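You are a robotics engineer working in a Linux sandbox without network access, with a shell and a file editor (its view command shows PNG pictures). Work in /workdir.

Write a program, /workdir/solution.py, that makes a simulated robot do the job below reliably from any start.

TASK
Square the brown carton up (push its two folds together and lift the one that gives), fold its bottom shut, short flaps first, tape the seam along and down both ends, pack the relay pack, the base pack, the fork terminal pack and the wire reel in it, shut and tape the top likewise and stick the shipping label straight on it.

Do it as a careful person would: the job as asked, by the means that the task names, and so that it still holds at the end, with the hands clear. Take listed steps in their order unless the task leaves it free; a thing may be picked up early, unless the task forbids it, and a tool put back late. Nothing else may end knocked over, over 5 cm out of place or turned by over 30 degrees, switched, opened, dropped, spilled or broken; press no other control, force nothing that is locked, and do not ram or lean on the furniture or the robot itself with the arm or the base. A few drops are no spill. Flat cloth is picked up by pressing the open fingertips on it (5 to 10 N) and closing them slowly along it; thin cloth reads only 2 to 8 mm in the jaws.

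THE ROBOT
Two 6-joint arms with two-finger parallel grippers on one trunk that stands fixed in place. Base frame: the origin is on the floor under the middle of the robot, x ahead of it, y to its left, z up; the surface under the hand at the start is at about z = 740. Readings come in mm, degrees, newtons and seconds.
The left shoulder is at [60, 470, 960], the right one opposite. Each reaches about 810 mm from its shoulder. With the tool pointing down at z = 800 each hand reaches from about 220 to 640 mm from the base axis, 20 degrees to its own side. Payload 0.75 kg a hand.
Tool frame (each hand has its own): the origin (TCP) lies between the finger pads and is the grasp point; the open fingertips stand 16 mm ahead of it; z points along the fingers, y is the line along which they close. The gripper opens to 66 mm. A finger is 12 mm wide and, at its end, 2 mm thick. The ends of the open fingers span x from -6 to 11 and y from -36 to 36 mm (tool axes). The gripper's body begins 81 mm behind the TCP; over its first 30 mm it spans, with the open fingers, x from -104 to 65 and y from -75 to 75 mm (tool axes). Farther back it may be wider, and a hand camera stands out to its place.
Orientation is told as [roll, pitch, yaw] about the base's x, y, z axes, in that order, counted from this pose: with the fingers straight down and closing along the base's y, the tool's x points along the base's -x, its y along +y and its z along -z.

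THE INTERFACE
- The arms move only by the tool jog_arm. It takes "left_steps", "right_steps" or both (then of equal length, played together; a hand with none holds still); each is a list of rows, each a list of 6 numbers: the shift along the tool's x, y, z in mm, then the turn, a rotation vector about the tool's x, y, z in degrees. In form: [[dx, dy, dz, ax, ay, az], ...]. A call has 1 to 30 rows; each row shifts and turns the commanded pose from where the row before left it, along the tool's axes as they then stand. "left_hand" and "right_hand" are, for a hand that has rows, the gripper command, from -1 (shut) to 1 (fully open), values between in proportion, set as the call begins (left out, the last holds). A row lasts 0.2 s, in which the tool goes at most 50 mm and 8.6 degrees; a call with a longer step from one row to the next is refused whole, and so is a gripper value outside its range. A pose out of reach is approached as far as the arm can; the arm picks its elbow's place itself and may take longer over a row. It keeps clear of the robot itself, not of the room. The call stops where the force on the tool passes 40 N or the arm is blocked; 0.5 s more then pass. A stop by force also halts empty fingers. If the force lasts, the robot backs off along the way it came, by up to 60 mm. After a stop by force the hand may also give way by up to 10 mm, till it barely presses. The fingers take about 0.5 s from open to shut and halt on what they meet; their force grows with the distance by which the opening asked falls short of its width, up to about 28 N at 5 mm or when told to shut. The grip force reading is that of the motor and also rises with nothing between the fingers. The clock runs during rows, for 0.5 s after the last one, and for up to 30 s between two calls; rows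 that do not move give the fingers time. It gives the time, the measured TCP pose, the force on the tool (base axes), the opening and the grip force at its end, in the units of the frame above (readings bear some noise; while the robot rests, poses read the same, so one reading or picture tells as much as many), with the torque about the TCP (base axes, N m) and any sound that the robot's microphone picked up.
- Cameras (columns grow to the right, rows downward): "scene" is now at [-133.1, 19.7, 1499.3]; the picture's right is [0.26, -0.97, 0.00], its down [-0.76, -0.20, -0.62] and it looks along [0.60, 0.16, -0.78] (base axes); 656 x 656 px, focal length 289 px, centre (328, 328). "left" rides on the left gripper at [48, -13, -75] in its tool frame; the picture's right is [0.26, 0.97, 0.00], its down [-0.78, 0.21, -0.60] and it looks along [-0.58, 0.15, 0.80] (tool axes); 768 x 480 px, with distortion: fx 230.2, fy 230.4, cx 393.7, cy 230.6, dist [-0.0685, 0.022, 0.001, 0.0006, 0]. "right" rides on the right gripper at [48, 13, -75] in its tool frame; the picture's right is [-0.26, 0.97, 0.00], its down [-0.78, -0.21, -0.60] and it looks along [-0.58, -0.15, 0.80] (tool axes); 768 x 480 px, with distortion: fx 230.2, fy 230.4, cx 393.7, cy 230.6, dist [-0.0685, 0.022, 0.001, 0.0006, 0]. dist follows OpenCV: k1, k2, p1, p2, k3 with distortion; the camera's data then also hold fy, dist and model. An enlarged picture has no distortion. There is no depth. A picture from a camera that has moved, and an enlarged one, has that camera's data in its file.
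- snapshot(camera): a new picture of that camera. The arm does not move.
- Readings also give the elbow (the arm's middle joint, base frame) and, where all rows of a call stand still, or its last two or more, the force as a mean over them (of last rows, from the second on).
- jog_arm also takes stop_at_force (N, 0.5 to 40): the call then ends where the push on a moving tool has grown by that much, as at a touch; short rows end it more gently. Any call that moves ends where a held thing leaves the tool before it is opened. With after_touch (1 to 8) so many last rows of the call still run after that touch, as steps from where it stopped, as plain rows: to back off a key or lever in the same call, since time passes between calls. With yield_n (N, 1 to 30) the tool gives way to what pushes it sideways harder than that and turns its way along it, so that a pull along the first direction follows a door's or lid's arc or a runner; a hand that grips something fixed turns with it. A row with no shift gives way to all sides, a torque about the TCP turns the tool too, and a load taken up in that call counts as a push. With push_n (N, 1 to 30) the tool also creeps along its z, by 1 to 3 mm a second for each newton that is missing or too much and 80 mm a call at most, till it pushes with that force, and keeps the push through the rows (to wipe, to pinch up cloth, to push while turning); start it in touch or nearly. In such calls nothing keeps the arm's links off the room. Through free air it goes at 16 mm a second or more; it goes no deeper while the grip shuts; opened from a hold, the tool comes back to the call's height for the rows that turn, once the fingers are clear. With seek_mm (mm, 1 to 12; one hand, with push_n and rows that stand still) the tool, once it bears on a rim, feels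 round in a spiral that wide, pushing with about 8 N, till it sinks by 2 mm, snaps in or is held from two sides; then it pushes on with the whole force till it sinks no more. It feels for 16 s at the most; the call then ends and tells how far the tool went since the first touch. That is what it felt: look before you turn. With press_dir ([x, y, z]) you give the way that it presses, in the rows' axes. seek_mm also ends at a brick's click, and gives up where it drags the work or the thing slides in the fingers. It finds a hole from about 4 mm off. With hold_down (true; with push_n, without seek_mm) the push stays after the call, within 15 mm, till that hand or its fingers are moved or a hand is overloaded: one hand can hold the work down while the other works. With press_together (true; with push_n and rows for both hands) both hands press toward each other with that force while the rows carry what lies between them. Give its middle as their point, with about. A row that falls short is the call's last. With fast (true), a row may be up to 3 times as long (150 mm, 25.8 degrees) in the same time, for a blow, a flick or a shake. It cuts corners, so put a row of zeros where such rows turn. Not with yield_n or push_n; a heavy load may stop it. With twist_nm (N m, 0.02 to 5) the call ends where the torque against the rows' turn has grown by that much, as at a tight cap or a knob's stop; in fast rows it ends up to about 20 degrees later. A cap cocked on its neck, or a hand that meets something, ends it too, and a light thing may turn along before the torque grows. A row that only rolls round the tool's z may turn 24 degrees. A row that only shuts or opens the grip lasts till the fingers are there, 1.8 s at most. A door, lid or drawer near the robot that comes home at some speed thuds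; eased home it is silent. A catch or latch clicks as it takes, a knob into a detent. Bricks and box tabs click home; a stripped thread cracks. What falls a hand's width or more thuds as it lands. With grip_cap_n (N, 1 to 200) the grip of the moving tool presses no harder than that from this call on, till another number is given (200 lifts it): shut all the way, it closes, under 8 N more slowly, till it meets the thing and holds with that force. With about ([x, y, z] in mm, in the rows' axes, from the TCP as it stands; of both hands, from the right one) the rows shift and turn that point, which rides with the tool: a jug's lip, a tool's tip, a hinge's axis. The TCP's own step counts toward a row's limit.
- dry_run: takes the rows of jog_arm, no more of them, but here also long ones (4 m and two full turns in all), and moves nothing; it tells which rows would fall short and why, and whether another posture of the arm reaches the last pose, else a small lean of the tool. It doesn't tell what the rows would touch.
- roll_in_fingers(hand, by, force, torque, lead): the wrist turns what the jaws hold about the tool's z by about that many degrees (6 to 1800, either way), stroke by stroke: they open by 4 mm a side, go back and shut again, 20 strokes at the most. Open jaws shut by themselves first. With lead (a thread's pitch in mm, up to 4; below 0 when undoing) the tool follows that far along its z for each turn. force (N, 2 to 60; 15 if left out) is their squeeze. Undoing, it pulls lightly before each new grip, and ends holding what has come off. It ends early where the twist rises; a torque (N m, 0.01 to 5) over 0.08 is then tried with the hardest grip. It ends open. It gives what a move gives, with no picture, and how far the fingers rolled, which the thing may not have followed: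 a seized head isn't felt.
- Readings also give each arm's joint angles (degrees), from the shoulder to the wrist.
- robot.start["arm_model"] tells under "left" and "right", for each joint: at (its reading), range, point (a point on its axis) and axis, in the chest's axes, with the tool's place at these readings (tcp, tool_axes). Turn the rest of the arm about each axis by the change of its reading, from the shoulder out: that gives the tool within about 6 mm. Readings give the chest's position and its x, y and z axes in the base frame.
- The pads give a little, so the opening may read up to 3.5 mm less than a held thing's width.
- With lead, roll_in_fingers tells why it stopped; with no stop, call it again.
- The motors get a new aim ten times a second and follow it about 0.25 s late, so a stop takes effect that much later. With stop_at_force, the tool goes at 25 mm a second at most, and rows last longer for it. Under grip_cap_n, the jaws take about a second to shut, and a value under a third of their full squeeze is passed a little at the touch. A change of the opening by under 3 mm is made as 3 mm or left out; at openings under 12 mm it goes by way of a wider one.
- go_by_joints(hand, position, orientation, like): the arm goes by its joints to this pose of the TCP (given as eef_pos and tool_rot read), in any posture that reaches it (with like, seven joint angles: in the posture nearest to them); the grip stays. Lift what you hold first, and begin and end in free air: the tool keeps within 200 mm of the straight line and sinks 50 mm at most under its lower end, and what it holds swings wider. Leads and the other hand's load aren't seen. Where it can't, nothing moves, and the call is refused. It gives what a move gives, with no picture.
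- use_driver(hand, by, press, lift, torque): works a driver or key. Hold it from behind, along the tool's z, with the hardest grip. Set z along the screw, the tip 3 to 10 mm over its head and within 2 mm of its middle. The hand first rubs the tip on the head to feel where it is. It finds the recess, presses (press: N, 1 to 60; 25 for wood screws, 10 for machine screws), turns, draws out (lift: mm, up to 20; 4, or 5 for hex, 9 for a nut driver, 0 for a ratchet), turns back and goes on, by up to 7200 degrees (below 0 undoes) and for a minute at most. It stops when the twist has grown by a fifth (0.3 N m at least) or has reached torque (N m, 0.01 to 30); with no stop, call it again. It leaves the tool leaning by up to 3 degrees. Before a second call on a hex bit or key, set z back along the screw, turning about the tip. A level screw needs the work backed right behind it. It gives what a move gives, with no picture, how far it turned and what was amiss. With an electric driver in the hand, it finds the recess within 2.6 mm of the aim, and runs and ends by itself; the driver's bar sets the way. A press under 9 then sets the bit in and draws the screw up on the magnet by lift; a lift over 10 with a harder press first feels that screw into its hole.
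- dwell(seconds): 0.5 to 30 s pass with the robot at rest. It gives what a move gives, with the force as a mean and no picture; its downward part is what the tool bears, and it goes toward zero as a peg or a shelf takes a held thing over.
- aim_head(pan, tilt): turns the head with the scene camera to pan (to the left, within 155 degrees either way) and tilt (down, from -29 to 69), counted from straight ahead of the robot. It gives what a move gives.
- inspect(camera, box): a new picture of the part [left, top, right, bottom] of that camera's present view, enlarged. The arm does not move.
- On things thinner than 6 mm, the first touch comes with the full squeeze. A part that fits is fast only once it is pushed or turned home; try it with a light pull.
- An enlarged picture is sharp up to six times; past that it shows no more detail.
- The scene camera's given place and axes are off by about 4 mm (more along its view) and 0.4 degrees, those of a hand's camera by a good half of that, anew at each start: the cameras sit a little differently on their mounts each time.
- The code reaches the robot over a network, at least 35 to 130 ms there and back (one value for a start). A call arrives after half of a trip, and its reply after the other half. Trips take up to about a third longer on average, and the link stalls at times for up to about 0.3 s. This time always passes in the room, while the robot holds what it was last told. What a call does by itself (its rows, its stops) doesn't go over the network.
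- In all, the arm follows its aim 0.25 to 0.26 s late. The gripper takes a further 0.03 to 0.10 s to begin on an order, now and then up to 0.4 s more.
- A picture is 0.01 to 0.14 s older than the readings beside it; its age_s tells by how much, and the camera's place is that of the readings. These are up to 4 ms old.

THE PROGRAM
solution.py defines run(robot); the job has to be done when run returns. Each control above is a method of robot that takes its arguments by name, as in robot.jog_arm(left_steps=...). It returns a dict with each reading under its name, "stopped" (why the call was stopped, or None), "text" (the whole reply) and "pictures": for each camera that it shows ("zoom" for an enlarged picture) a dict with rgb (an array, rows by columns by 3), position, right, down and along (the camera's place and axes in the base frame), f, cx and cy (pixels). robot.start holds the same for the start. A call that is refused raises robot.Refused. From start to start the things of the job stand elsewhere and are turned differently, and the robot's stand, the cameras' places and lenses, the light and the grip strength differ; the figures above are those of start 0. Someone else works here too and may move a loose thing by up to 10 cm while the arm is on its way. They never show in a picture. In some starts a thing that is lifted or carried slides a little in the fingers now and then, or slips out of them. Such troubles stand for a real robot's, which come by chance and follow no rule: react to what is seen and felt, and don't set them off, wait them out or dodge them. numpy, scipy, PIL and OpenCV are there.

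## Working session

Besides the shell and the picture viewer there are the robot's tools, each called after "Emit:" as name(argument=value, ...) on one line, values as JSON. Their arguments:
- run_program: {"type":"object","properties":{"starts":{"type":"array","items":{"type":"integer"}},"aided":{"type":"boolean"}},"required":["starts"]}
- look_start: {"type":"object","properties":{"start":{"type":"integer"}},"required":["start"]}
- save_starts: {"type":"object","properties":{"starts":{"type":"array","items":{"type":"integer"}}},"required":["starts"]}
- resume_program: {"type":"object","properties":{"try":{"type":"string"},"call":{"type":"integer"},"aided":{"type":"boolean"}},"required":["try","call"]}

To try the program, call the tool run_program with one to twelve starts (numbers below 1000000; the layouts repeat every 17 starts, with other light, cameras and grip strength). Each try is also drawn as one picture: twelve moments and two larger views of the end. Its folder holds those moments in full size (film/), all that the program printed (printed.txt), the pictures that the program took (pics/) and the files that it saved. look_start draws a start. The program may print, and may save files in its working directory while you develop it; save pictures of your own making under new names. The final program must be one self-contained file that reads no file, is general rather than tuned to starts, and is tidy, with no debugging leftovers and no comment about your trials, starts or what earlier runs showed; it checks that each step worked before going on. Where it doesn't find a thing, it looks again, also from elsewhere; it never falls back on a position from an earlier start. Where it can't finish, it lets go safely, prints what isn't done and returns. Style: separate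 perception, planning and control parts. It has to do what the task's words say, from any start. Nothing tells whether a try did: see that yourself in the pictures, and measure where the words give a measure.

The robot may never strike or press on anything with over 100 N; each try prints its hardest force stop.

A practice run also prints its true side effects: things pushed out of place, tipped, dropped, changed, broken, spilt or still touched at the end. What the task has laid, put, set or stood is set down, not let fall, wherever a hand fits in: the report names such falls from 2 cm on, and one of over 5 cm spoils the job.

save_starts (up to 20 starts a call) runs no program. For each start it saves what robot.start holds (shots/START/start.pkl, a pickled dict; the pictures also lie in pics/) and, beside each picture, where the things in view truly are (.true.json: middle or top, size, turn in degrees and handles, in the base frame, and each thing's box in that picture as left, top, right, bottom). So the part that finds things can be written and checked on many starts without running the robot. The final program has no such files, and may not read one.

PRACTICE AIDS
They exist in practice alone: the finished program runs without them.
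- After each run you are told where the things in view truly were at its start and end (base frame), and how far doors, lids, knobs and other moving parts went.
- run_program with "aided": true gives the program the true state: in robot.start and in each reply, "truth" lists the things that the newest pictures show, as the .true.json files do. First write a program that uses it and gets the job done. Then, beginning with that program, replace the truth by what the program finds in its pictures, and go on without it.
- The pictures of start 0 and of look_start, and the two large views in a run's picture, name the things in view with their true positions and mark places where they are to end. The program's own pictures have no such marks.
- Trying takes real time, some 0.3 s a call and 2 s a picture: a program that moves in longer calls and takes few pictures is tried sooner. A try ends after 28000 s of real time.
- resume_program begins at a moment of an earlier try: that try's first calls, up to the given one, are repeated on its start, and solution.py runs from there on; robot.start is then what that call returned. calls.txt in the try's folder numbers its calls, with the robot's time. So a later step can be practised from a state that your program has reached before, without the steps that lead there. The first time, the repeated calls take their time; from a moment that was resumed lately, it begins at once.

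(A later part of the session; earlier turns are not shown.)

```bash
cd /workdir; cat src/46_tape.py
```

```text
# ----------------------------------------------------------------------------------------------
# Planning: the tape gun
# ----------------------------------------------------------------------------------------------

GUN_WIDTH, GUN_WEIGHT, ROLLER_FORCE = 21, 4.2, 3.8
GUN_CREEP = 13  # It is set down head first and slides forward as it levels out.
ROLLER_OVERSEEN = 4  # From steeply above, the roller seems this much lower than it is.
GUN_CLOUD = np.vstack([GUN_WITH_TAPE[:, ::3].reshape(-1, 3),
                       *(np.linspace((75, 35, z), (150, -42, z), 7) for z in (-24, 0, 24))])
Stroke = namedtuple("Stroke", "coming rolling going give")


def on_gun_handle(lean):
    """The handle lies on the finger pads; any deeper in the hand it would twist."""
    return shift(-49, -16, -1) @ ry(180 - lean) @ TIPS_FROM_TCP


GUN_TAKEN, GUN_HANGING = on_gun_handle(8), on_gun_handle(35)


def rolling_gun(rim, x, up, trail, y=0):
    """The gun upright with its roller at a place along the seam, and its handle leaned toward the near end."""
    return rim @ shift(x, y, up) @ ry(-trail) @ pointing((0, 0, 0), -Y, -Z) @ shift(*-ROLLER)


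def gun_beside(carton):
    return rolling_gun(carton.pose, -10, 200, 0, -190)


def over_far_end(rim):
    return place(rim, (HALF_LENGTH + 10, 0, 50))


def showing_gun(roller, camera):
    """The gun upright and edge-on to the camera, so that its side plate does not hide the tape."""
    ahead, left, _ = roller - camera[:3, 3]
    return rolling_gun(shift(*roller) @ rz(math.degrees(math.atan2(left, ahead)) + 3), 0, 0, 0)


def tape_strokes(rim, hold, aside=0, stray=0):
    """The roller goes up the far wall, along the seam in two stretches, and down the near wall.

    The gun gives by turning in the fingers, which takes its roller down on the far wall and ahead on the top.
    The push on the far wall makes the roller stray to the left, and it swings back on its way to the near wall.
    """
    end, top, ahead = HALF_LENGTH + CARD + ROLLER_RADIUS, CARD / 2 + ROLLER_RADIUS, rim[:3, 0]
    on_top = 58, -(ROLLER_FORCE + 0.6) * Z, -Z - 0.85 * ahead

    def hand(x, up, trail):
        left = np.interp(x, (-end, -HALF_LENGTH, 58, 95, end - 4), (-0.1 * stray, -1.5 - 0.55 * stray,
                                                                   -2 - 0.8 * stray, -3.5 - 0.8 * stray, -4.5))
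        return rolling_gun(rim, x, up, trail, left + aside) @ hold

    def stroke(trail, push, give, *parts):
        coming, rolling, going = ([hand(x, up, trail) for x, up in part] for part in parts)
        return Stroke(coming, [Press(pose, push) for pose in rolling], going, give)

    return {"far end": stroke(0, -ROLLER_FORCE * ahead, 0.2 * Z - ahead, [(end + 14, 45), (end + 14, -49)],
                              [(end - 4, -48), (end - 4, -5)], [(end + 8, -4), (end + 5, 36)]),
            "first stretch": stroke(*on_top, [(98, 40)], [(96, top - 6), (60, top - 6)], []),
            "second stretch": stroke(*on_top, [], [(58, top - 12), (-HALF_LENGTH, top - 12)], []),
            "near end": stroke(68, ROLLER_FORCE * ahead, ahead, [(-end - 16, 20), (-end - 16, -16)],
                               [(-end, -18), (-end, -44)], [(-end - 14, -36), (-end - 10, 50)])}


def steadying_path(rim):
    """The left hand leaves the seam and presses beside it, so that the roller does not shift the carton."""
    over = [on_long_flap(rim @ shift(x), "left", 90, radius, off, slope)
            for x, radius, off, slope in ((-52, 85, 30, 22), (-5, 25, 30, 30), (-5, 25, 11, 30))]
    return [*over[:-1], Press(over[-1], -10 * Z)]
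```

```bash
cd /workdir; grep -n "def \|^class " src/60_job.py; sed -n '/def take_gun/,/def turn_over/p' src/60_job.py
```

```text
5:class Job:
8:    def __init__(self, link):
16:    def steps(self):
30:    def sealing_steps(self, end):
36:    def persist(self, step, attempts):
48:    def back_off(self):
51:    def is_placed(self, pose, goal):
55:    def fixed(self):
59:    def obstacles(self):
62:    def look_over_table(self):
74:    def calibrate_on(self, flat, bench):
88:    def find_item(self, name):
94:    def take_item(self, name, hand, grasp, onward, above, waiting=TABLE + 85):
105:    def straddle(self, hand, grasp):
115:    def make_room(self):
138:    def draw_carton_in(self):
154:    def square_up(self):
167:    def lift_fold(self, sleeve):
192:    def bend_past_square(self, sleeve):
212:    def see_carton(self):
216:    def carry_between_hands(self, paths, goal):
226:    def carry_by_flaps(self, goal, hold_seconds=0.5):
245:    def stand_carton_up(self):
254:    def place_for_sealing(self):
262:    def fold_short_flaps(self):
268:    def bend_short_flaps(self):
283:    def fold_long_flaps(self):
313:    def tape(self):
333:    def take_gun(self):
356:    def adopt_hold(self, hold):
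361:    def seen_hold(self):
367:    def show_gun(self, roller):
370:    def roller_drift(self):
378:    def run_tape(self, aside):
388:    def lay_strip(self, aside):
412:    def roll(self, stroke):
427:    def turn_over(self):
434:    def spread_flaps(self):
445:    def is_packed(self, name):
456:    def pack(self, name):
477:    def stick_label(self):
499:    def press_label(self):
    def take_gun(self):
        robot, arm = self.robot, self.robot.arms["right"]
        self.gun = gun = self.eyes.lying_gun(self.gun)
        grasp = gun @ GUN_TAKEN
        robot.swing("right", route_between("right", arm.goal, postures("right", shift(z=110) @ grasp)[0], TABLE + 120))
        robot.move({"right": [shift(z=60) @ grasp]}, grip={"right": 55})
        robot.settle("right")
        self.gun = self.eyes.lying_gun(gun)
        if not is_near(gun, self.gun, 8, 6):
            raise Setback("the tape gun was moved")
        error = shift(z=robot.feel_down("right", TABLE + 1))
        robot.move({"right": [error @ grasp]}, SLOW)
        robot.settle("right")
        robot.take("right", "tape gun", GUN_WIDTH, 14, 5)
        self.adopt_hold(GUN_HANGING)
        robot.move({"right": [shift(z=110) @ grasp]}, SLOW)
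        robot.grip({"right": 0})
        if abs(arm.opening - GUN_WIDTH) > 5:
            raise Setback("the tape gun has turned in the fingers")
        robot.move({"right": [shift(z=190) @ grasp]})
        self.gun = self.gun_home
        arm.taken_at = nearest_posture("right", error @ self.gun @ shift(-GUN_CREEP) @ GUN_TAKEN, arm.taken_at)

    def adopt_hold(self, hold):
        arm = self.robot.arms["right"]
        self.hold = hold
        arm.load, arm.contact = (GUN_WEIGHT, place(inverse(hold), 20 * X)), place(inverse(hold), ROLLER)

    def seen_hold(self):
        """The gun turns in the fingers under its weight and when it is pressed."""
        arm = self.robot.arms["right"]
        rough = arm.pose @ inverse(self.hold)
        return inverse(fit_held_gun(self.eyes.close_up(rough, GUN_WITH_TAPE, 45), rough)) @ arm.pose

    def show_gun(self, roller):
        self.robot.sweep("right", postures("right", showing_gun(roller, self.robot.mounts["scene"]) @ self.hold)[0])

    def roller_drift(self):
        """How far the roller has sunk, and swung to the left, from its place in the hold, as seen over the far end."""
        self.show_gun(over_far_end(self.carton.rim))
        with contextlib.suppress(Setback):
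            sunk, _, right = place(self.hold @ inverse(self.seen_hold()), ROLLER) - ROLLER
            return sunk - ROLLER_OVERSEEN, -right
        return 0, 0

    def run_tape(self, aside):
        """A gun that has slid in the fingers lays no tape, so it is then taken back to be gripped anew."""
        robot, rim = self.robot, self.carton.rim
        beside = shift(z=rim[2, 3] + 70 - TABLE - 200) @ gun_beside(self.carton) @ self.hold
        robot.move({"right": [beside]})
        is_laid = length(self.roller_drift()) < 14 + 4 * self.attempt and self.lay_strip(aside)
        robot.sweep("right", postures("right", beside)[0])
        if not is_laid:
            raise Setback("no tape was laid on the seam")

    def lay_strip(self, aside):
        """Tape is heard to rip off the roll as it is laid, and to snap where the strip ends."""
        robot, rim = self.robot, self.carton.rim
        far_end = tape_strokes(rim, self.hold, aside)["far end"]
        robot.sweep("right", postures("right", far_end.coming[0])[0])
        heard = self.roll(far_end).split("snap")[-1]
        sunk, stray = self.roller_drift()
        self.adopt_hold(shift(-sunk) @ self.hold)
        strokes = tape_strokes(rim, self.hold, aside, stray)
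        robot.sweep("right", postures("right", strokes["first stretch"].coming[0])[1])
        heard_on_top = self.roll(strokes["first stretch"])
        if "rip" not in heard_on_top:
            robot.move({"right": strokes["first stretch"].coming})
            self.show_gun(over_far_end(rim))
            return False
        self.is_far_end_taped |= "rip" in heard and "snap" not in heard_on_top
        robot.move({"left": steadying_path(rim)}, 12)
        self.roll(strokes["second stretch"])
        self.roll(strokes["near end"])
        robot.lift(["left"], rim[2, 3] + 70)
        robot.park("left")
        robot.move({"right": [rolling_gun(rim, x, 70, 58) @ self.hold for x in (-HALF_LENGTH - 20, 40)]})
        return True

    def roll(self, stroke):
        """The right hand follows as the gun gives in its fingers, and the left one takes up the push on a wall."""
        robot, (left, right) = self.robot, self.robot.arms.values()
        if stroke.coming:
            robot.move({"right": stroke.coming}, 12)
            robot.settle("right", tolerance=3)
        (start, push), (end, _) = stroke.rolling
        resting, bracing = (Press(left.aim, left.force - share * push * (1, 1, 0)) for share in (0, 1))
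        heard = robot.move({"right": [Press(start, push)], "left": [bracing]}, 6)
        given = shift(*stroke.give * np.clip((right.free_aim() - right.aim)[:3, 3] @ push / length(push), -15, 15))
        heard += robot.move({"right": [Press(given @ start, push), Press(given @ end, push)]}, 6)
        if stroke.going:
            heard += robot.move({"right": stroke.going, "left": [resting]}, 6)
        return heard

    def turn_over(self):
```

```bash
cd /workdir; cat src/50_control.py; cat dev/h.py; cat dev/harness_solution.py
```

```text
# ----------------------------------------------------------------------------------------------
# Control
# ----------------------------------------------------------------------------------------------

FRICTION_LAG = np.array([0.2, 0.22, 0.17, 0.12, 0.11, 0.28])
LAG_PER_TORQUE = 0.067
SAG_PER_TORQUE = np.array([0, 0.161, 0.148, 0.39, 0.43, 0])
JOINT_YIELD = np.degrees(1 / np.array([60, 250, 220, 25, 37, 12]))
PARKED = np.array([-8.0, -25, 105, 0, 85, 0])
HEAD_PAN, HEAD_TILT = -8, 54
FAST, BRISK, SLOW, CREEP = 35, 18, 8, 4


class Arm:
    """What is known of one arm: where it is meant to be, what it was told, and how its readings err."""

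    def __init__(self, hand, reading):
        self.hand = hand
        self.offset = np.zeros(6)
        self.trim = np.zeros(6)
        self.contact = np.zeros(3)
        self.load = (0, np.zeros(3))
        self.taken_at = None
        self.update(reading)
        self.adopt_reading()

    def update(self, reading):
        turn = Rotation.from_euler("xyz", reading[f"{self.hand}_tool_rot"], degrees=True).as_matrix()
        self.tcp = make_pose(reading[f"{self.hand}_eef_pos"], turn) @ ry(180)
        self.read_joints = np.delete(reading[f"{self.hand}_joint angles"], 2)
        self.opening = reading[f"{self.hand}_opening"]

    def adopt_reading(self):
        self.goal, self.force, self.sent, self.fallen_short = self.joints, np.zeros(3), self.stopped_command(), 0

    def stopped_command(self):
        """A stop leaves the arm where it is, with a command that still makes up for its sag."""
        return self.command(self.joints - self.trim, np.zeros(3), 0)

    def unload(self):
        self.contact, self.load, self.taken_at = np.zeros(3), (0, np.zeros(3)), None

    @property
    def is_holding(self):
        return self.taken_at is not None

    @property
    def joints(self):
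        return self.read_joints + self.offset

    @property
    def pose(self):
        return hand_pose(self.hand, self.joints)

    @property
    def aim(self):
        return hand_pose(self.hand, self.goal)

    def free_aim(self):
        """The aim, moved along the force to where the hand was held up."""
        way = self.force / max(length(self.force), 1e-9)
        return shift(*way * (way @ (place(self.pose, self.contact) - place(self.aim, self.contact)))) @ self.aim

    def shortfall(self):
        return length(place(self.pose, self.contact) - place(self.free_aim(), self.contact))

    def command(self, joints, force, direction):
        """The TCP pose to ask for, so that the soft joints get to their angles and press with a force."""
        give = JOINT_YIELD * (lever_arms(self.hand, joints, self.contact) @ force
                              + lever_arms(self.hand, joints, self.load[1]) @ Z * self.load[0])
        weight = weight_torques(self.hand, joints)
        lag = (FRICTION_LAG + LAG_PER_TORQUE * np.abs(weight)) * direction
        asked = joints - self.offset + self.trim + give + lag - SAG_PER_TORQUE * weight
        return hand_pose(self.hand, asked) @ inverse(TIPS_FROM_TCP)

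    def commands(self, track, start):
        """The TCP poses for a track of joint angles and forces, ending at rest."""
        poses, direction = [], np.zeros(6)
        for joints, force in track:
            direction = np.clip(direction + (joints - start) / 0.12, -1, 1)
            poses.append(self.command(joints, force, direction))
            start = joints
        return poses + [poses[-1], self.command(*track[-1], 0)]


class Robot:
    """Moves the hands to true poses and takes pictures with true camera poses."""

    def __init__(self, link):
        self.link = link
        self.arms = {hand: Arm(hand, link.start) for hand in SIDE}
        self.lenses = {}
        self.mounts = {}

    def call(self, tool, **arguments):
        reply = getattr(self.link, tool)(**arguments)
        if "left_eef_pos" in reply:
            for arm in self.arms.values():
                arm.update(reply)
        return reply

    def wait(self, seconds):
        self.call("dwell", seconds=seconds)

    def start_cameras(self):
        self.call("aim_head", pan=HEAD_PAN, tilt=HEAD_TILT)
        for name in ("scene", "left", "right"):
            picture = self.call("snapshot", camera=name)["pictures"][name]
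            carrier = self.arms[name].tcp @ TIPS_FROM_TCP if name in SIDE else np.eye(4)
            self.mounts[name] = inverse(carrier) @ camera_pose(picture)
            self.lenses[name] = View(picture, camera_pose(picture))
        self.lenses["scene"].cast = self.lenses["scene"].table_colours()

    def adopt_calibration(self, mounts, offsets, sightings):
        self.mounts = mounts
        for hand, arm in self.arms.items():
            arm.offset, arm.goal = arm.offset + offsets[hand], arm.goal + offsets[hand]
            self.lenses[hand].cast = np.median([view.table_colours() for name, _, view in sightings if name == hand], 0)

    def aim_head(self, pan, tilt):
        lens = self.lenses["scene"]
        correction = inverse(lens.camera) @ self.mounts["scene"]
        self.call("aim_head", pan=pan, tilt=tilt)
        lens.camera = camera_pose(self.call("snapshot", camera="scene")["pictures"]["scene"])
        self.mounts["scene"] = lens.camera @ correction

    @contextlib.contextmanager
    def head_turned(self):
        self.aim_head(HEAD_PAN + 10, HEAD_TILT + 10)
        try:
            yield
        finally:
            self.aim_head(HEAD_PAN, HEAD_TILT)

    def look(self, name, points):
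        """An enlarged view, by one camera, of the region that some points span."""
        camera = (self.arms[name].pose if name in SIDE else np.eye(4)) @ self.mounts[name]
        lens = self.lenses[name]
        pixels = lens.pixels(np.reshape(points, (-1, 3)), camera)
        size = np.array(lens.rgb.shape[1::-1])
        low = np.clip(pixels.min(0), 0, size - 60)
        high = np.clip(pixels.max(0), low + 60, size)
        reply = self.call("inspect", camera=name, box=[int(edge) for edge in (*low, *high)])
        return View(reply["pictures"]["zoom"], camera, lens.cast)

    def follow(self, tracks, grip=None, starts=None, **options):
        """Plays tracks of equal length and returns what was heard on the way."""
        poses = {hand: self.arms[hand].commands(track, starts[hand] if starts else self.arms[hand].goal)
                 for hand, track in tracks.items()}
        for hand, width in (grip or {}).items():
            options[f"{hand}_hand"] = width / 33 - 1
            if width:
                self.arms[hand].unload()
        heard = ""
        while any(poses.values()):
            poses = split_long_rows({hand: [self.arms[hand].sent, *path] for hand, path in poses.items()})
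            rows = {f"{hand}_steps": [step_between(*pair).tolist() for pair in itertools.pairwise(path[:31])]
                    for hand, path in poses.items()}
            reply = self.call("jog_arm", **rows, **options)
            short = re.search(r"out of reach.*?row (\d+)", reply["text"])
            played = int(short[1]) if short else 30
            for hand, path in poses.items():
                self.arms[hand].sent = path[:played + 1][-1]
            played = min(played, self.check_reply(reply, tracks))
            poses = {hand: path[played + 1:] for hand, path in poses.items()}
            heard += "".join(line for line in reply["text"].splitlines() if line.startswith("heard"))
        for hand, track in tracks.items():
            self.arms[hand].goal, self.arms[hand].force = track[-1]
        return heard

    def check_reply(self, reply, moved):
        """How many rows were played. Card that slides out of open fingers stops a call too, but does no harm."""
        stop = reply["stopped"] or ""
        slid_out = re.search(r"row (\d+).*held thing left", stop)
        if slid_out and not any(self.arms[hand].is_holding for hand in moved):
            for arm in self.arms.values():
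                arm.sent = arm.stopped_command()
            return int(slid_out[1]) - 1
        shortfalls = re.findall(r"(left|right) hand out of.*?short by ([\d.]+) mm and ([\d.]+)", reply["text"])
        for hand, *shortfall in shortfalls:
            self.arms[hand].fallen_short += max(map(float, shortfall))
        if stop or any(self.arms[hand].fallen_short > 8 for hand in moved):
            for hand in SIDE if stop else moved:
                self.arms[hand].adopt_reading()
                if slid_out:
                    self.arms[hand].unload()
            if not stop:
                raise OutOfReach("a hand did not get along its way")
            raise Setback("something slipped from the fingers" if slid_out else "a hand was stopped on its way")
        return 30

    def move(self, paths, speed=BRISK, grip=None):
        """Moves hands together in straight lines through their waypoints, by `speed` mm a row."""
        starts = {hand: (self.arms[hand].goal, self.arms[hand].force) for hand in paths}
        return self.follow(straight_tracks(starts, paths, speed), grip)

    def sweep(self, hand, joints):
        """Takes a loaded hand gently to another posture, with its point of contact on a straight line."""
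        arm = self.arms[hand]
        try:
            self.follow(sweeping_track(hand, arm.goal, joints, arm.contact))
        except OutOfReach:
            for between, _ in sweeping_track(hand, arm.goal, joints, arm.contact)[hand][3:-3:4]:
                with contextlib.suppress(OutOfReach):
                    self.swing(hand, [between], splits=0)
            self.swing(hand, [joints])
        if np.abs(arm.joints - arm.goal).max() > 40:
            arm.adopt_reading()
            raise Setback(f"the {hand} wrist did not turn as planned")

    def leave(self, paths, speed=BRISK, grip=None):
        """Moves hands off what they pressed on, dropping the trim that the load called for."""
        for hand in paths:
            self.arms[hand].trim = np.zeros(6)
        self.move(paths, speed, grip)

    def swing(self, hand, route, splits=2):
        """Moves a hand through sets of joint angles, in smaller steps where a step is refused."""
        arm = self.arms[hand]
        for joints in route:
            arm.trim, arm.force = np.zeros(6), np.zeros(3)
            tcp = arm.command(joints, arm.force, 0)
            turn = Rotation.from_matrix((tcp @ ry(180))[:3, :3]).as_euler("xyz", degrees=True)
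            try:
                reply = self.call("go_by_joints", hand=hand, position=tcp[:3, 3].tolist(), orientation=turn.tolist(),
                                  like=np.insert(joints - arm.offset, 2, 0).tolist())
            except self.link.Refused as refusal:
                if not splits:
                    raise OutOfReach(f"the {hand} arm cannot take up its posture") from refusal
                self.swing(hand, [(arm.goal + joints) / 2, joints], splits - 1)
            else:
                arm.goal, arm.sent, arm.fallen_short = joints, tcp, 0
                self.check_reply(reply, [hand])

    def settle(self, *hands, tolerance=1.5):
        """Trims away what hands have fallen short by, but not along the way in which they press."""
        for _ in range(4):
            arms = [arm for arm in map(self.arms.get, hands) if arm.shortfall() > tolerance]
            if not arms:
                return
            for arm in arms:
                wanted = nearest_posture(arm.hand, arm.free_aim(), arm.goal)
                arm.trim = np.clip(arm.trim + 0.7 * (wanted - arm.joints), -4, 4)
            self.follow({arm.hand: [(arm.goal, arm.force)] for arm in arms},
                        starts={arm.hand: arm.joints for arm in arms})

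    def feel_down(self, hand, height):
        """Lowers the fingertips by small steps onto something, and tells how far above its height they read."""
        arm = self.arms[hand]
        for above in range(4, -21, -4):
            self.move({hand: [shift(z=height + above - arm.aim[2, 3]) @ arm.aim]}, SLOW)
            if arm.pose[2, 3] - arm.aim[2, 3] > 3.5:
                return arm.pose[2, 3] - height
        raise Setback(f"the {hand} hand feels nothing under it")

    def grip(self, widths, squeeze=200):
        tracks = {hand: [(self.arms[hand].goal, self.arms[hand].force)] * (2 if squeeze > 30 else 7)
                  for hand in widths}
        self.follow(tracks, widths, grip_cap_n=squeeze)

    def take(self, hand, what, width, squeeze=200, tolerance=8):
        self.grip({hand: 0}, squeeze)
        if abs(self.arms[hand].opening - width) > tolerance:
            raise Setback(f"the {what} is not between the fingers")
        self.arms[hand].taken_at = self.arms[hand].goal

    def approach(self, paths, above):
        """Swings hands to over the start of their paths, in postures that suit the whole of them."""
        for hand, path in paths.items():
            joints = best_posture(hand, [raised(pose_of(path[0]), above), *path])
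            self.swing(hand, route_between(hand, self.arms[hand].goal, joints, above))

    def lift(self, hands, above, speed=BRISK):
        self.move({hand: [raised(self.arms[hand].aim, above)] for hand in hands}, speed)

    def park(self, *hands):
        """Swings raised hands out of the scene camera's way."""
        for hand in hands or SIDE:
            if length(self.arms[hand].goal - PARKED) > 12:
                self.swing(hand, route_by_parking(self.arms[hand].goal, PARKED))

    def put_back(self, hand):
        """Takes what a hand holds over the carton's height and sets it down where it was taken from."""
        arm = self.arms[hand]
        taken = hand_pose(hand, arm.taken_at)
        if not is_near(arm.aim, shift(z=arm.aim[2, 3] - taken[2, 3]) @ taken, 10, 10):
            clear = TABLE + OVER_FLAPS + length(arm.contact) / 4
            with contextlib.suppress(OutOfReach):
                self.leave({hand: [shift(z=max(1, clear - place(arm.aim, arm.contact)[2])) @ arm.aim]})
            self.sweep(hand, nearest_posture(hand, shift(z=OVER_FLAPS - 15) @ taken, arm.taken_at))
            self.move({hand: [shift(z=110) @ taken]})
        self.move({hand: [shift(z=2) @ taken]}, SLOW)
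        arm.unload()
        self.move({hand: [shift(z=-2) @ taken]}, SLOW)
        self.grip({hand: min(66, arm.opening + 34)})
        self.move({hand: [taken @ shift(z=-45)]})

    def let_go(self, above):
        """Puts back what is held, draws the hands off and parks them, as far as each of these can be done."""
        for hand, arm in self.arms.items():
            for _ in range(2):
                with contextlib.suppress(Setback):
                    if arm.is_holding:
                        self.put_back(hand)
        for hand, arm in self.arms.items():
            for back, up in ((25, 10), (0, 30), (50, 0)):
                with contextlib.suppress(Setback):
                    if lowest_point(arm.aim) < above and not arm.is_holding:
                        self.grip({hand: min(66, arm.opening + 20)})
                        clear = shift(z=up) @ arm.aim @ shift(z=-back)
                        self.leave({hand: [clear, raised(clear, above)]})
                    self.park(hand)
                    break


"""dev harness: go(robot, until, resume=(run,stage))"""
import sys,pickle,time,glob,traceback,os;sys.path.insert(0,'/workdir/dev')
import sol
from sol import *
from PIL import Image
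np.set_printoptions(precision=1,suppress=True,linewidth=200)
class Spy:
    def __init__(s,robot,n=0):
        s.robot=robot;s.start=robot.start;s.Refused=robot.Refused;s.n=n;s.truth={};s.log=open('log.txt','w');s.job=None;s.clock=0
    def note(s,*a): print(*a,file=s.log,flush=True)
    def where(s):
        f=sys._getframe();o=[]
        while f:
            if isinstance(f.f_locals.get('self'),Job) and f.f_code.co_name!='persist': o.append(f'{f.f_code.co_name}:{f.f_lineno}')
            f=f.f_back
        return o[0] if o else ''
    def carton(s,all=False):
        o=[]
        for k,t in s.truth.items():
            if k.startswith('brown carton') and (all or t['n']==s.n):
                if 'now' in t:
                    if abs(t['now'])>.9 and 'right wall' not in k and 'back wall' not in k: o.append(''.join(w[0] if w!='back' else 'k' for w in k.split()[2:4])+f"={t['now']:.0f}")
                    elif 'back wall' in k: o.append(f"kw={180-t['now']:.0f}")
                elif 'centre' in t: o.append(f"C{np.int32(t['centre'])} y{t['yaw']:.0f} t{t['tilt']}")
        return ' '.join(sorted(o))
    def roller(s,P):
        t=s.truth.get('red tape gun');c=[v for k,v in s.truth.items() if k=='brown carton']
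        if not t or t['n']!=s.n or not c: return ''
        G=P@inverse(s.job.hold);d=np.array(t['handles'][0])-t['centre'];R=Rotation.align_vectors([d/length(d),G[:3,2]],[np.array([-93.5,-16.2,0])/94.9,Z],weights=[100,1])[0].as_matrix()
        T=make_pose(t['centre'],R);rim=s.job.carton.rim;c=c[0];W=shift(*c['centre'])@rz(yaw_of(rim)+wrap(c['yaw']-yaw_of(rim),180))
        rim=min((W@shift(0,k*76.5,50.7) for k in (1,-1)),key=lambda r:length(r[:3,3]-rim[:3,3]));L=inverse(rim)@T
        return f" TRUE{np.int32(np.round(place(L,ROLLER)))} d{step_between(G,T)[5]:.0f} lean{math.degrees(math.asin(L[2,2])):.0f}/{math.degrees(math.asin(L[0,2])):.0f}"
    def __getattr__(s,name):
        def f(**k):
            try: r=getattr(s.robot,name)(**k)
            except s.Refused as e: s.note('REFUSED',name,s.where(),str(e)[:200]);raise
            s.n+=1;s.clock=r.get('clock',s.clock)
            for t in r.get('truth') or []: s.truth[t['name']]=dict(t,n=s.n)
            ex=[l[:200] for l in r['text'].split('\n') if not l.startswith(('left_','right_','chest','head p','clock','stops so far','left joints','right joints'))]
            o=''
            if name=='jog_arm' and s.job:
                for h in SIDE:
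                    if h+'_steps' in k:
                        P=hand_pose(h,np.delete(r[h+'_joint angles'],2)+s.job.robot.arms[h].offset);o+=f" {h[0]}{np.int32(np.round(P[:3,3]-TABLE*Z))} o{r[h+'_opening']:.0f} F{np.int32(r[h+'_wrist_force'])}"
                        if s.job.robot.arms[h].contact.any(): o+=f" rol{np.int32(np.round(place(inverse(s.job.carton.rim)@P,s.job.robot.arms[h].contact)))} q{np.int32(r[h+'_joint angles'][4:])}"+s.roller(P)
            if name=='inspect': ex=[]
            if name!='go_by_joints' or ex: s.note(s.n,f't{s.clock:.0f}',name[:4],s.where(),o,s.carton() if name!='inspect' else '',*ex)
            return r
        return f
def patch(spy):
    look=Robot.look
    def mylook(self,name,points):
        v=look(self,name,points);os.makedirs('v',exist_ok=True);Image.fromarray(v.rgb).save(f'v/{spy.n:04d}.png')
        pickle.dump((dict(f=v.focal,cx=v.centre[0]+.5,cy=v.centre[1]+.5),v.camera,v.cast,dict(spy.truth),{h:a.joints for h,a in self.arms.items()}),open(f'v/{spy.n:04d}.pkl','wb'));return v
    Robot.look=mylook
    req=sol.require
    def myreq(fit,what,*a,**k): spy.note('   fit',what,fit.values if len(fit.values)<14 else fit.values[21:],f'{fit.seen:.2f} {fit.agreement:.2f}');return req(fit,what,*a,**k)
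    sol.require=myreq
def save(job,spy,tag):
    job.robot.link=None
    for v in job.robot.lenses.values(): v.__dict__.pop('colours',None)
    pickle.dump((job,spy.n,spy.truth,tag),open(f'ck_{spy.n}.pkl','wb'));job.robot.link=spy;spy.note('== checkpoint',spy.n,tag)
def begin(robot,resume=None):
    if resume:
        job,n,truth,tag=pickle.load(open(glob.glob(f'/workdir/runs/{resume[0]}*/ck_{resume[1]}.pkl')[0],'rb'));spy=Spy(robot,n);spy.truth=truth;job.robot.link=spy
        class L: start=pickle.load(open('/workdir/shots/0/start.pkl','rb'))
        J=Job(L)
        for a,b in ((job,J),(job.robot,J.robot),(job.eyes,J.eyes),*((job.robot.arms[h],J.robot.arms[h]) for h in SIDE)):
            for k,v in b.__dict__.items(): a.__dict__.setdefault(k,v)
    else: spy=Spy(robot);job=Job(spy);tag=0
    spy.job=job;patch(spy);return job,spy,tag
class Halt(Exception): pass
def go(robot,until=99,resume=None,setbacks=99,prep=None,attempts=None):
    t0=time.time();job,spy,first=begin(robot,resume);left=[setbacks];marks=[]
    if prep: prep(job,spy)
    try:
        for i,(name,step,n) in enumerate(job.steps()):
            if not first<=i<=until: continue
            marks.append(f'{i}:')
            def wrapped():
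                save(job,spy,i);marks[-1]+=f'{spy.n},'
                try: return step()
                except Setback as e:
                    tb=[f'{f.name}:{f.lineno}' for f in traceback.extract_tb(e.__traceback__)[1:4]]
                    print('setback',spy.n,e,*tb);spy.note('SETBACK',e);left[0]-=1
                    if left[0]<0: raise Halt
                    raise
            job.persist(wrapped,attempts or n);save(job,spy,i+1)
        if until==99: job.back_off()
        print('DONE')
    except (Halt,Setback) as e: print('GAVE UP',name,e)
    finally: print(*marks,'end',spy.n,f'{time.time()-t0:.0f}s')
    return job,spy
def fine(rows):
    """split jog calls into short ones for closer logging"""
    def prep(job,spy):
        orig=spy.robot
        class R:
            Refused=orig.Refused
            def __getattr__(s,n): return getattr(orig,n)
        call=Robot.call
        def mycall(self,tool,**k):
            keys=[x for x in k if x.endswith('_steps')]
            if tool!='jog_arm': return call(self,tool,**k)
            H=''
            for i in range(0,len(k[keys[0]]),rows):
                r=call(self,tool,**{**k,**{x:k[x][i:i+rows] for x in keys}});h=''.join(l+'\n' for l in r['text'].splitlines() if l.startswith('heard'));r=dict(stopped=r['stopped'],text=H+r['text']);H+=h
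                if r['stopped']:
                    import re
                    r=dict(r,stopped=re.sub(r'row (\d+)',lambda m:f'row {int(m[1])+i}',r['stopped']));break
            return r
        Robot.call=mycall
    return prep
def gun_looks(job,spy):
    """log what the scene camera makes of the held gun after each call of a stroke"""
    for name in ('settle','move'):
        def wrap_(orig):
            def f(self,*a,**k):
                r=orig(self,*a,**k)
                if sys._getframe(1).f_code.co_name=='roll' and (orig.__name__=='settle' or len(a[0].get('left',''))==3):
                    try: H=job.seen_hold();P=self.arms['right'].pose;spy.note('   SEEN',np.round(place(inverse(job.carton.rim)@P@inverse(H),ROLLER)),spy.roller(P))
                    except Setback: pass
                return r
            return f
        setattr(Robot,name,wrap_(getattr(Robot,name)))
def auto(robot,cands):
    """which of the (run, call) checkpoints this resumed robot is at"""
    def d(c):
        job=pickle.load(open(glob.glob(f'/workdir/runs/{c[0]}*/ck_{c[1]}.pkl')[0],'rb'))[0]
        t=[float(l.split()[1]) for l in open(glob.glob(f'/workdir/runs/{c[0]}*/calls.txt')[0]) if l.split()[0]==str(c[1])][0]
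        return abs(t-robot.start.get('clock',t))+sum(length(a.read_joints-np.delete(robot.start[h+'_joint angles'],2)) for h,a in job.robot.arms.items() if h+'_joint angles' in robot.start)
    return min(cands,key=d)
import sys;sys.path.insert(0,'/workdir/dev')
import h
def run(robot): h.go(robot,setbacks=8)
```

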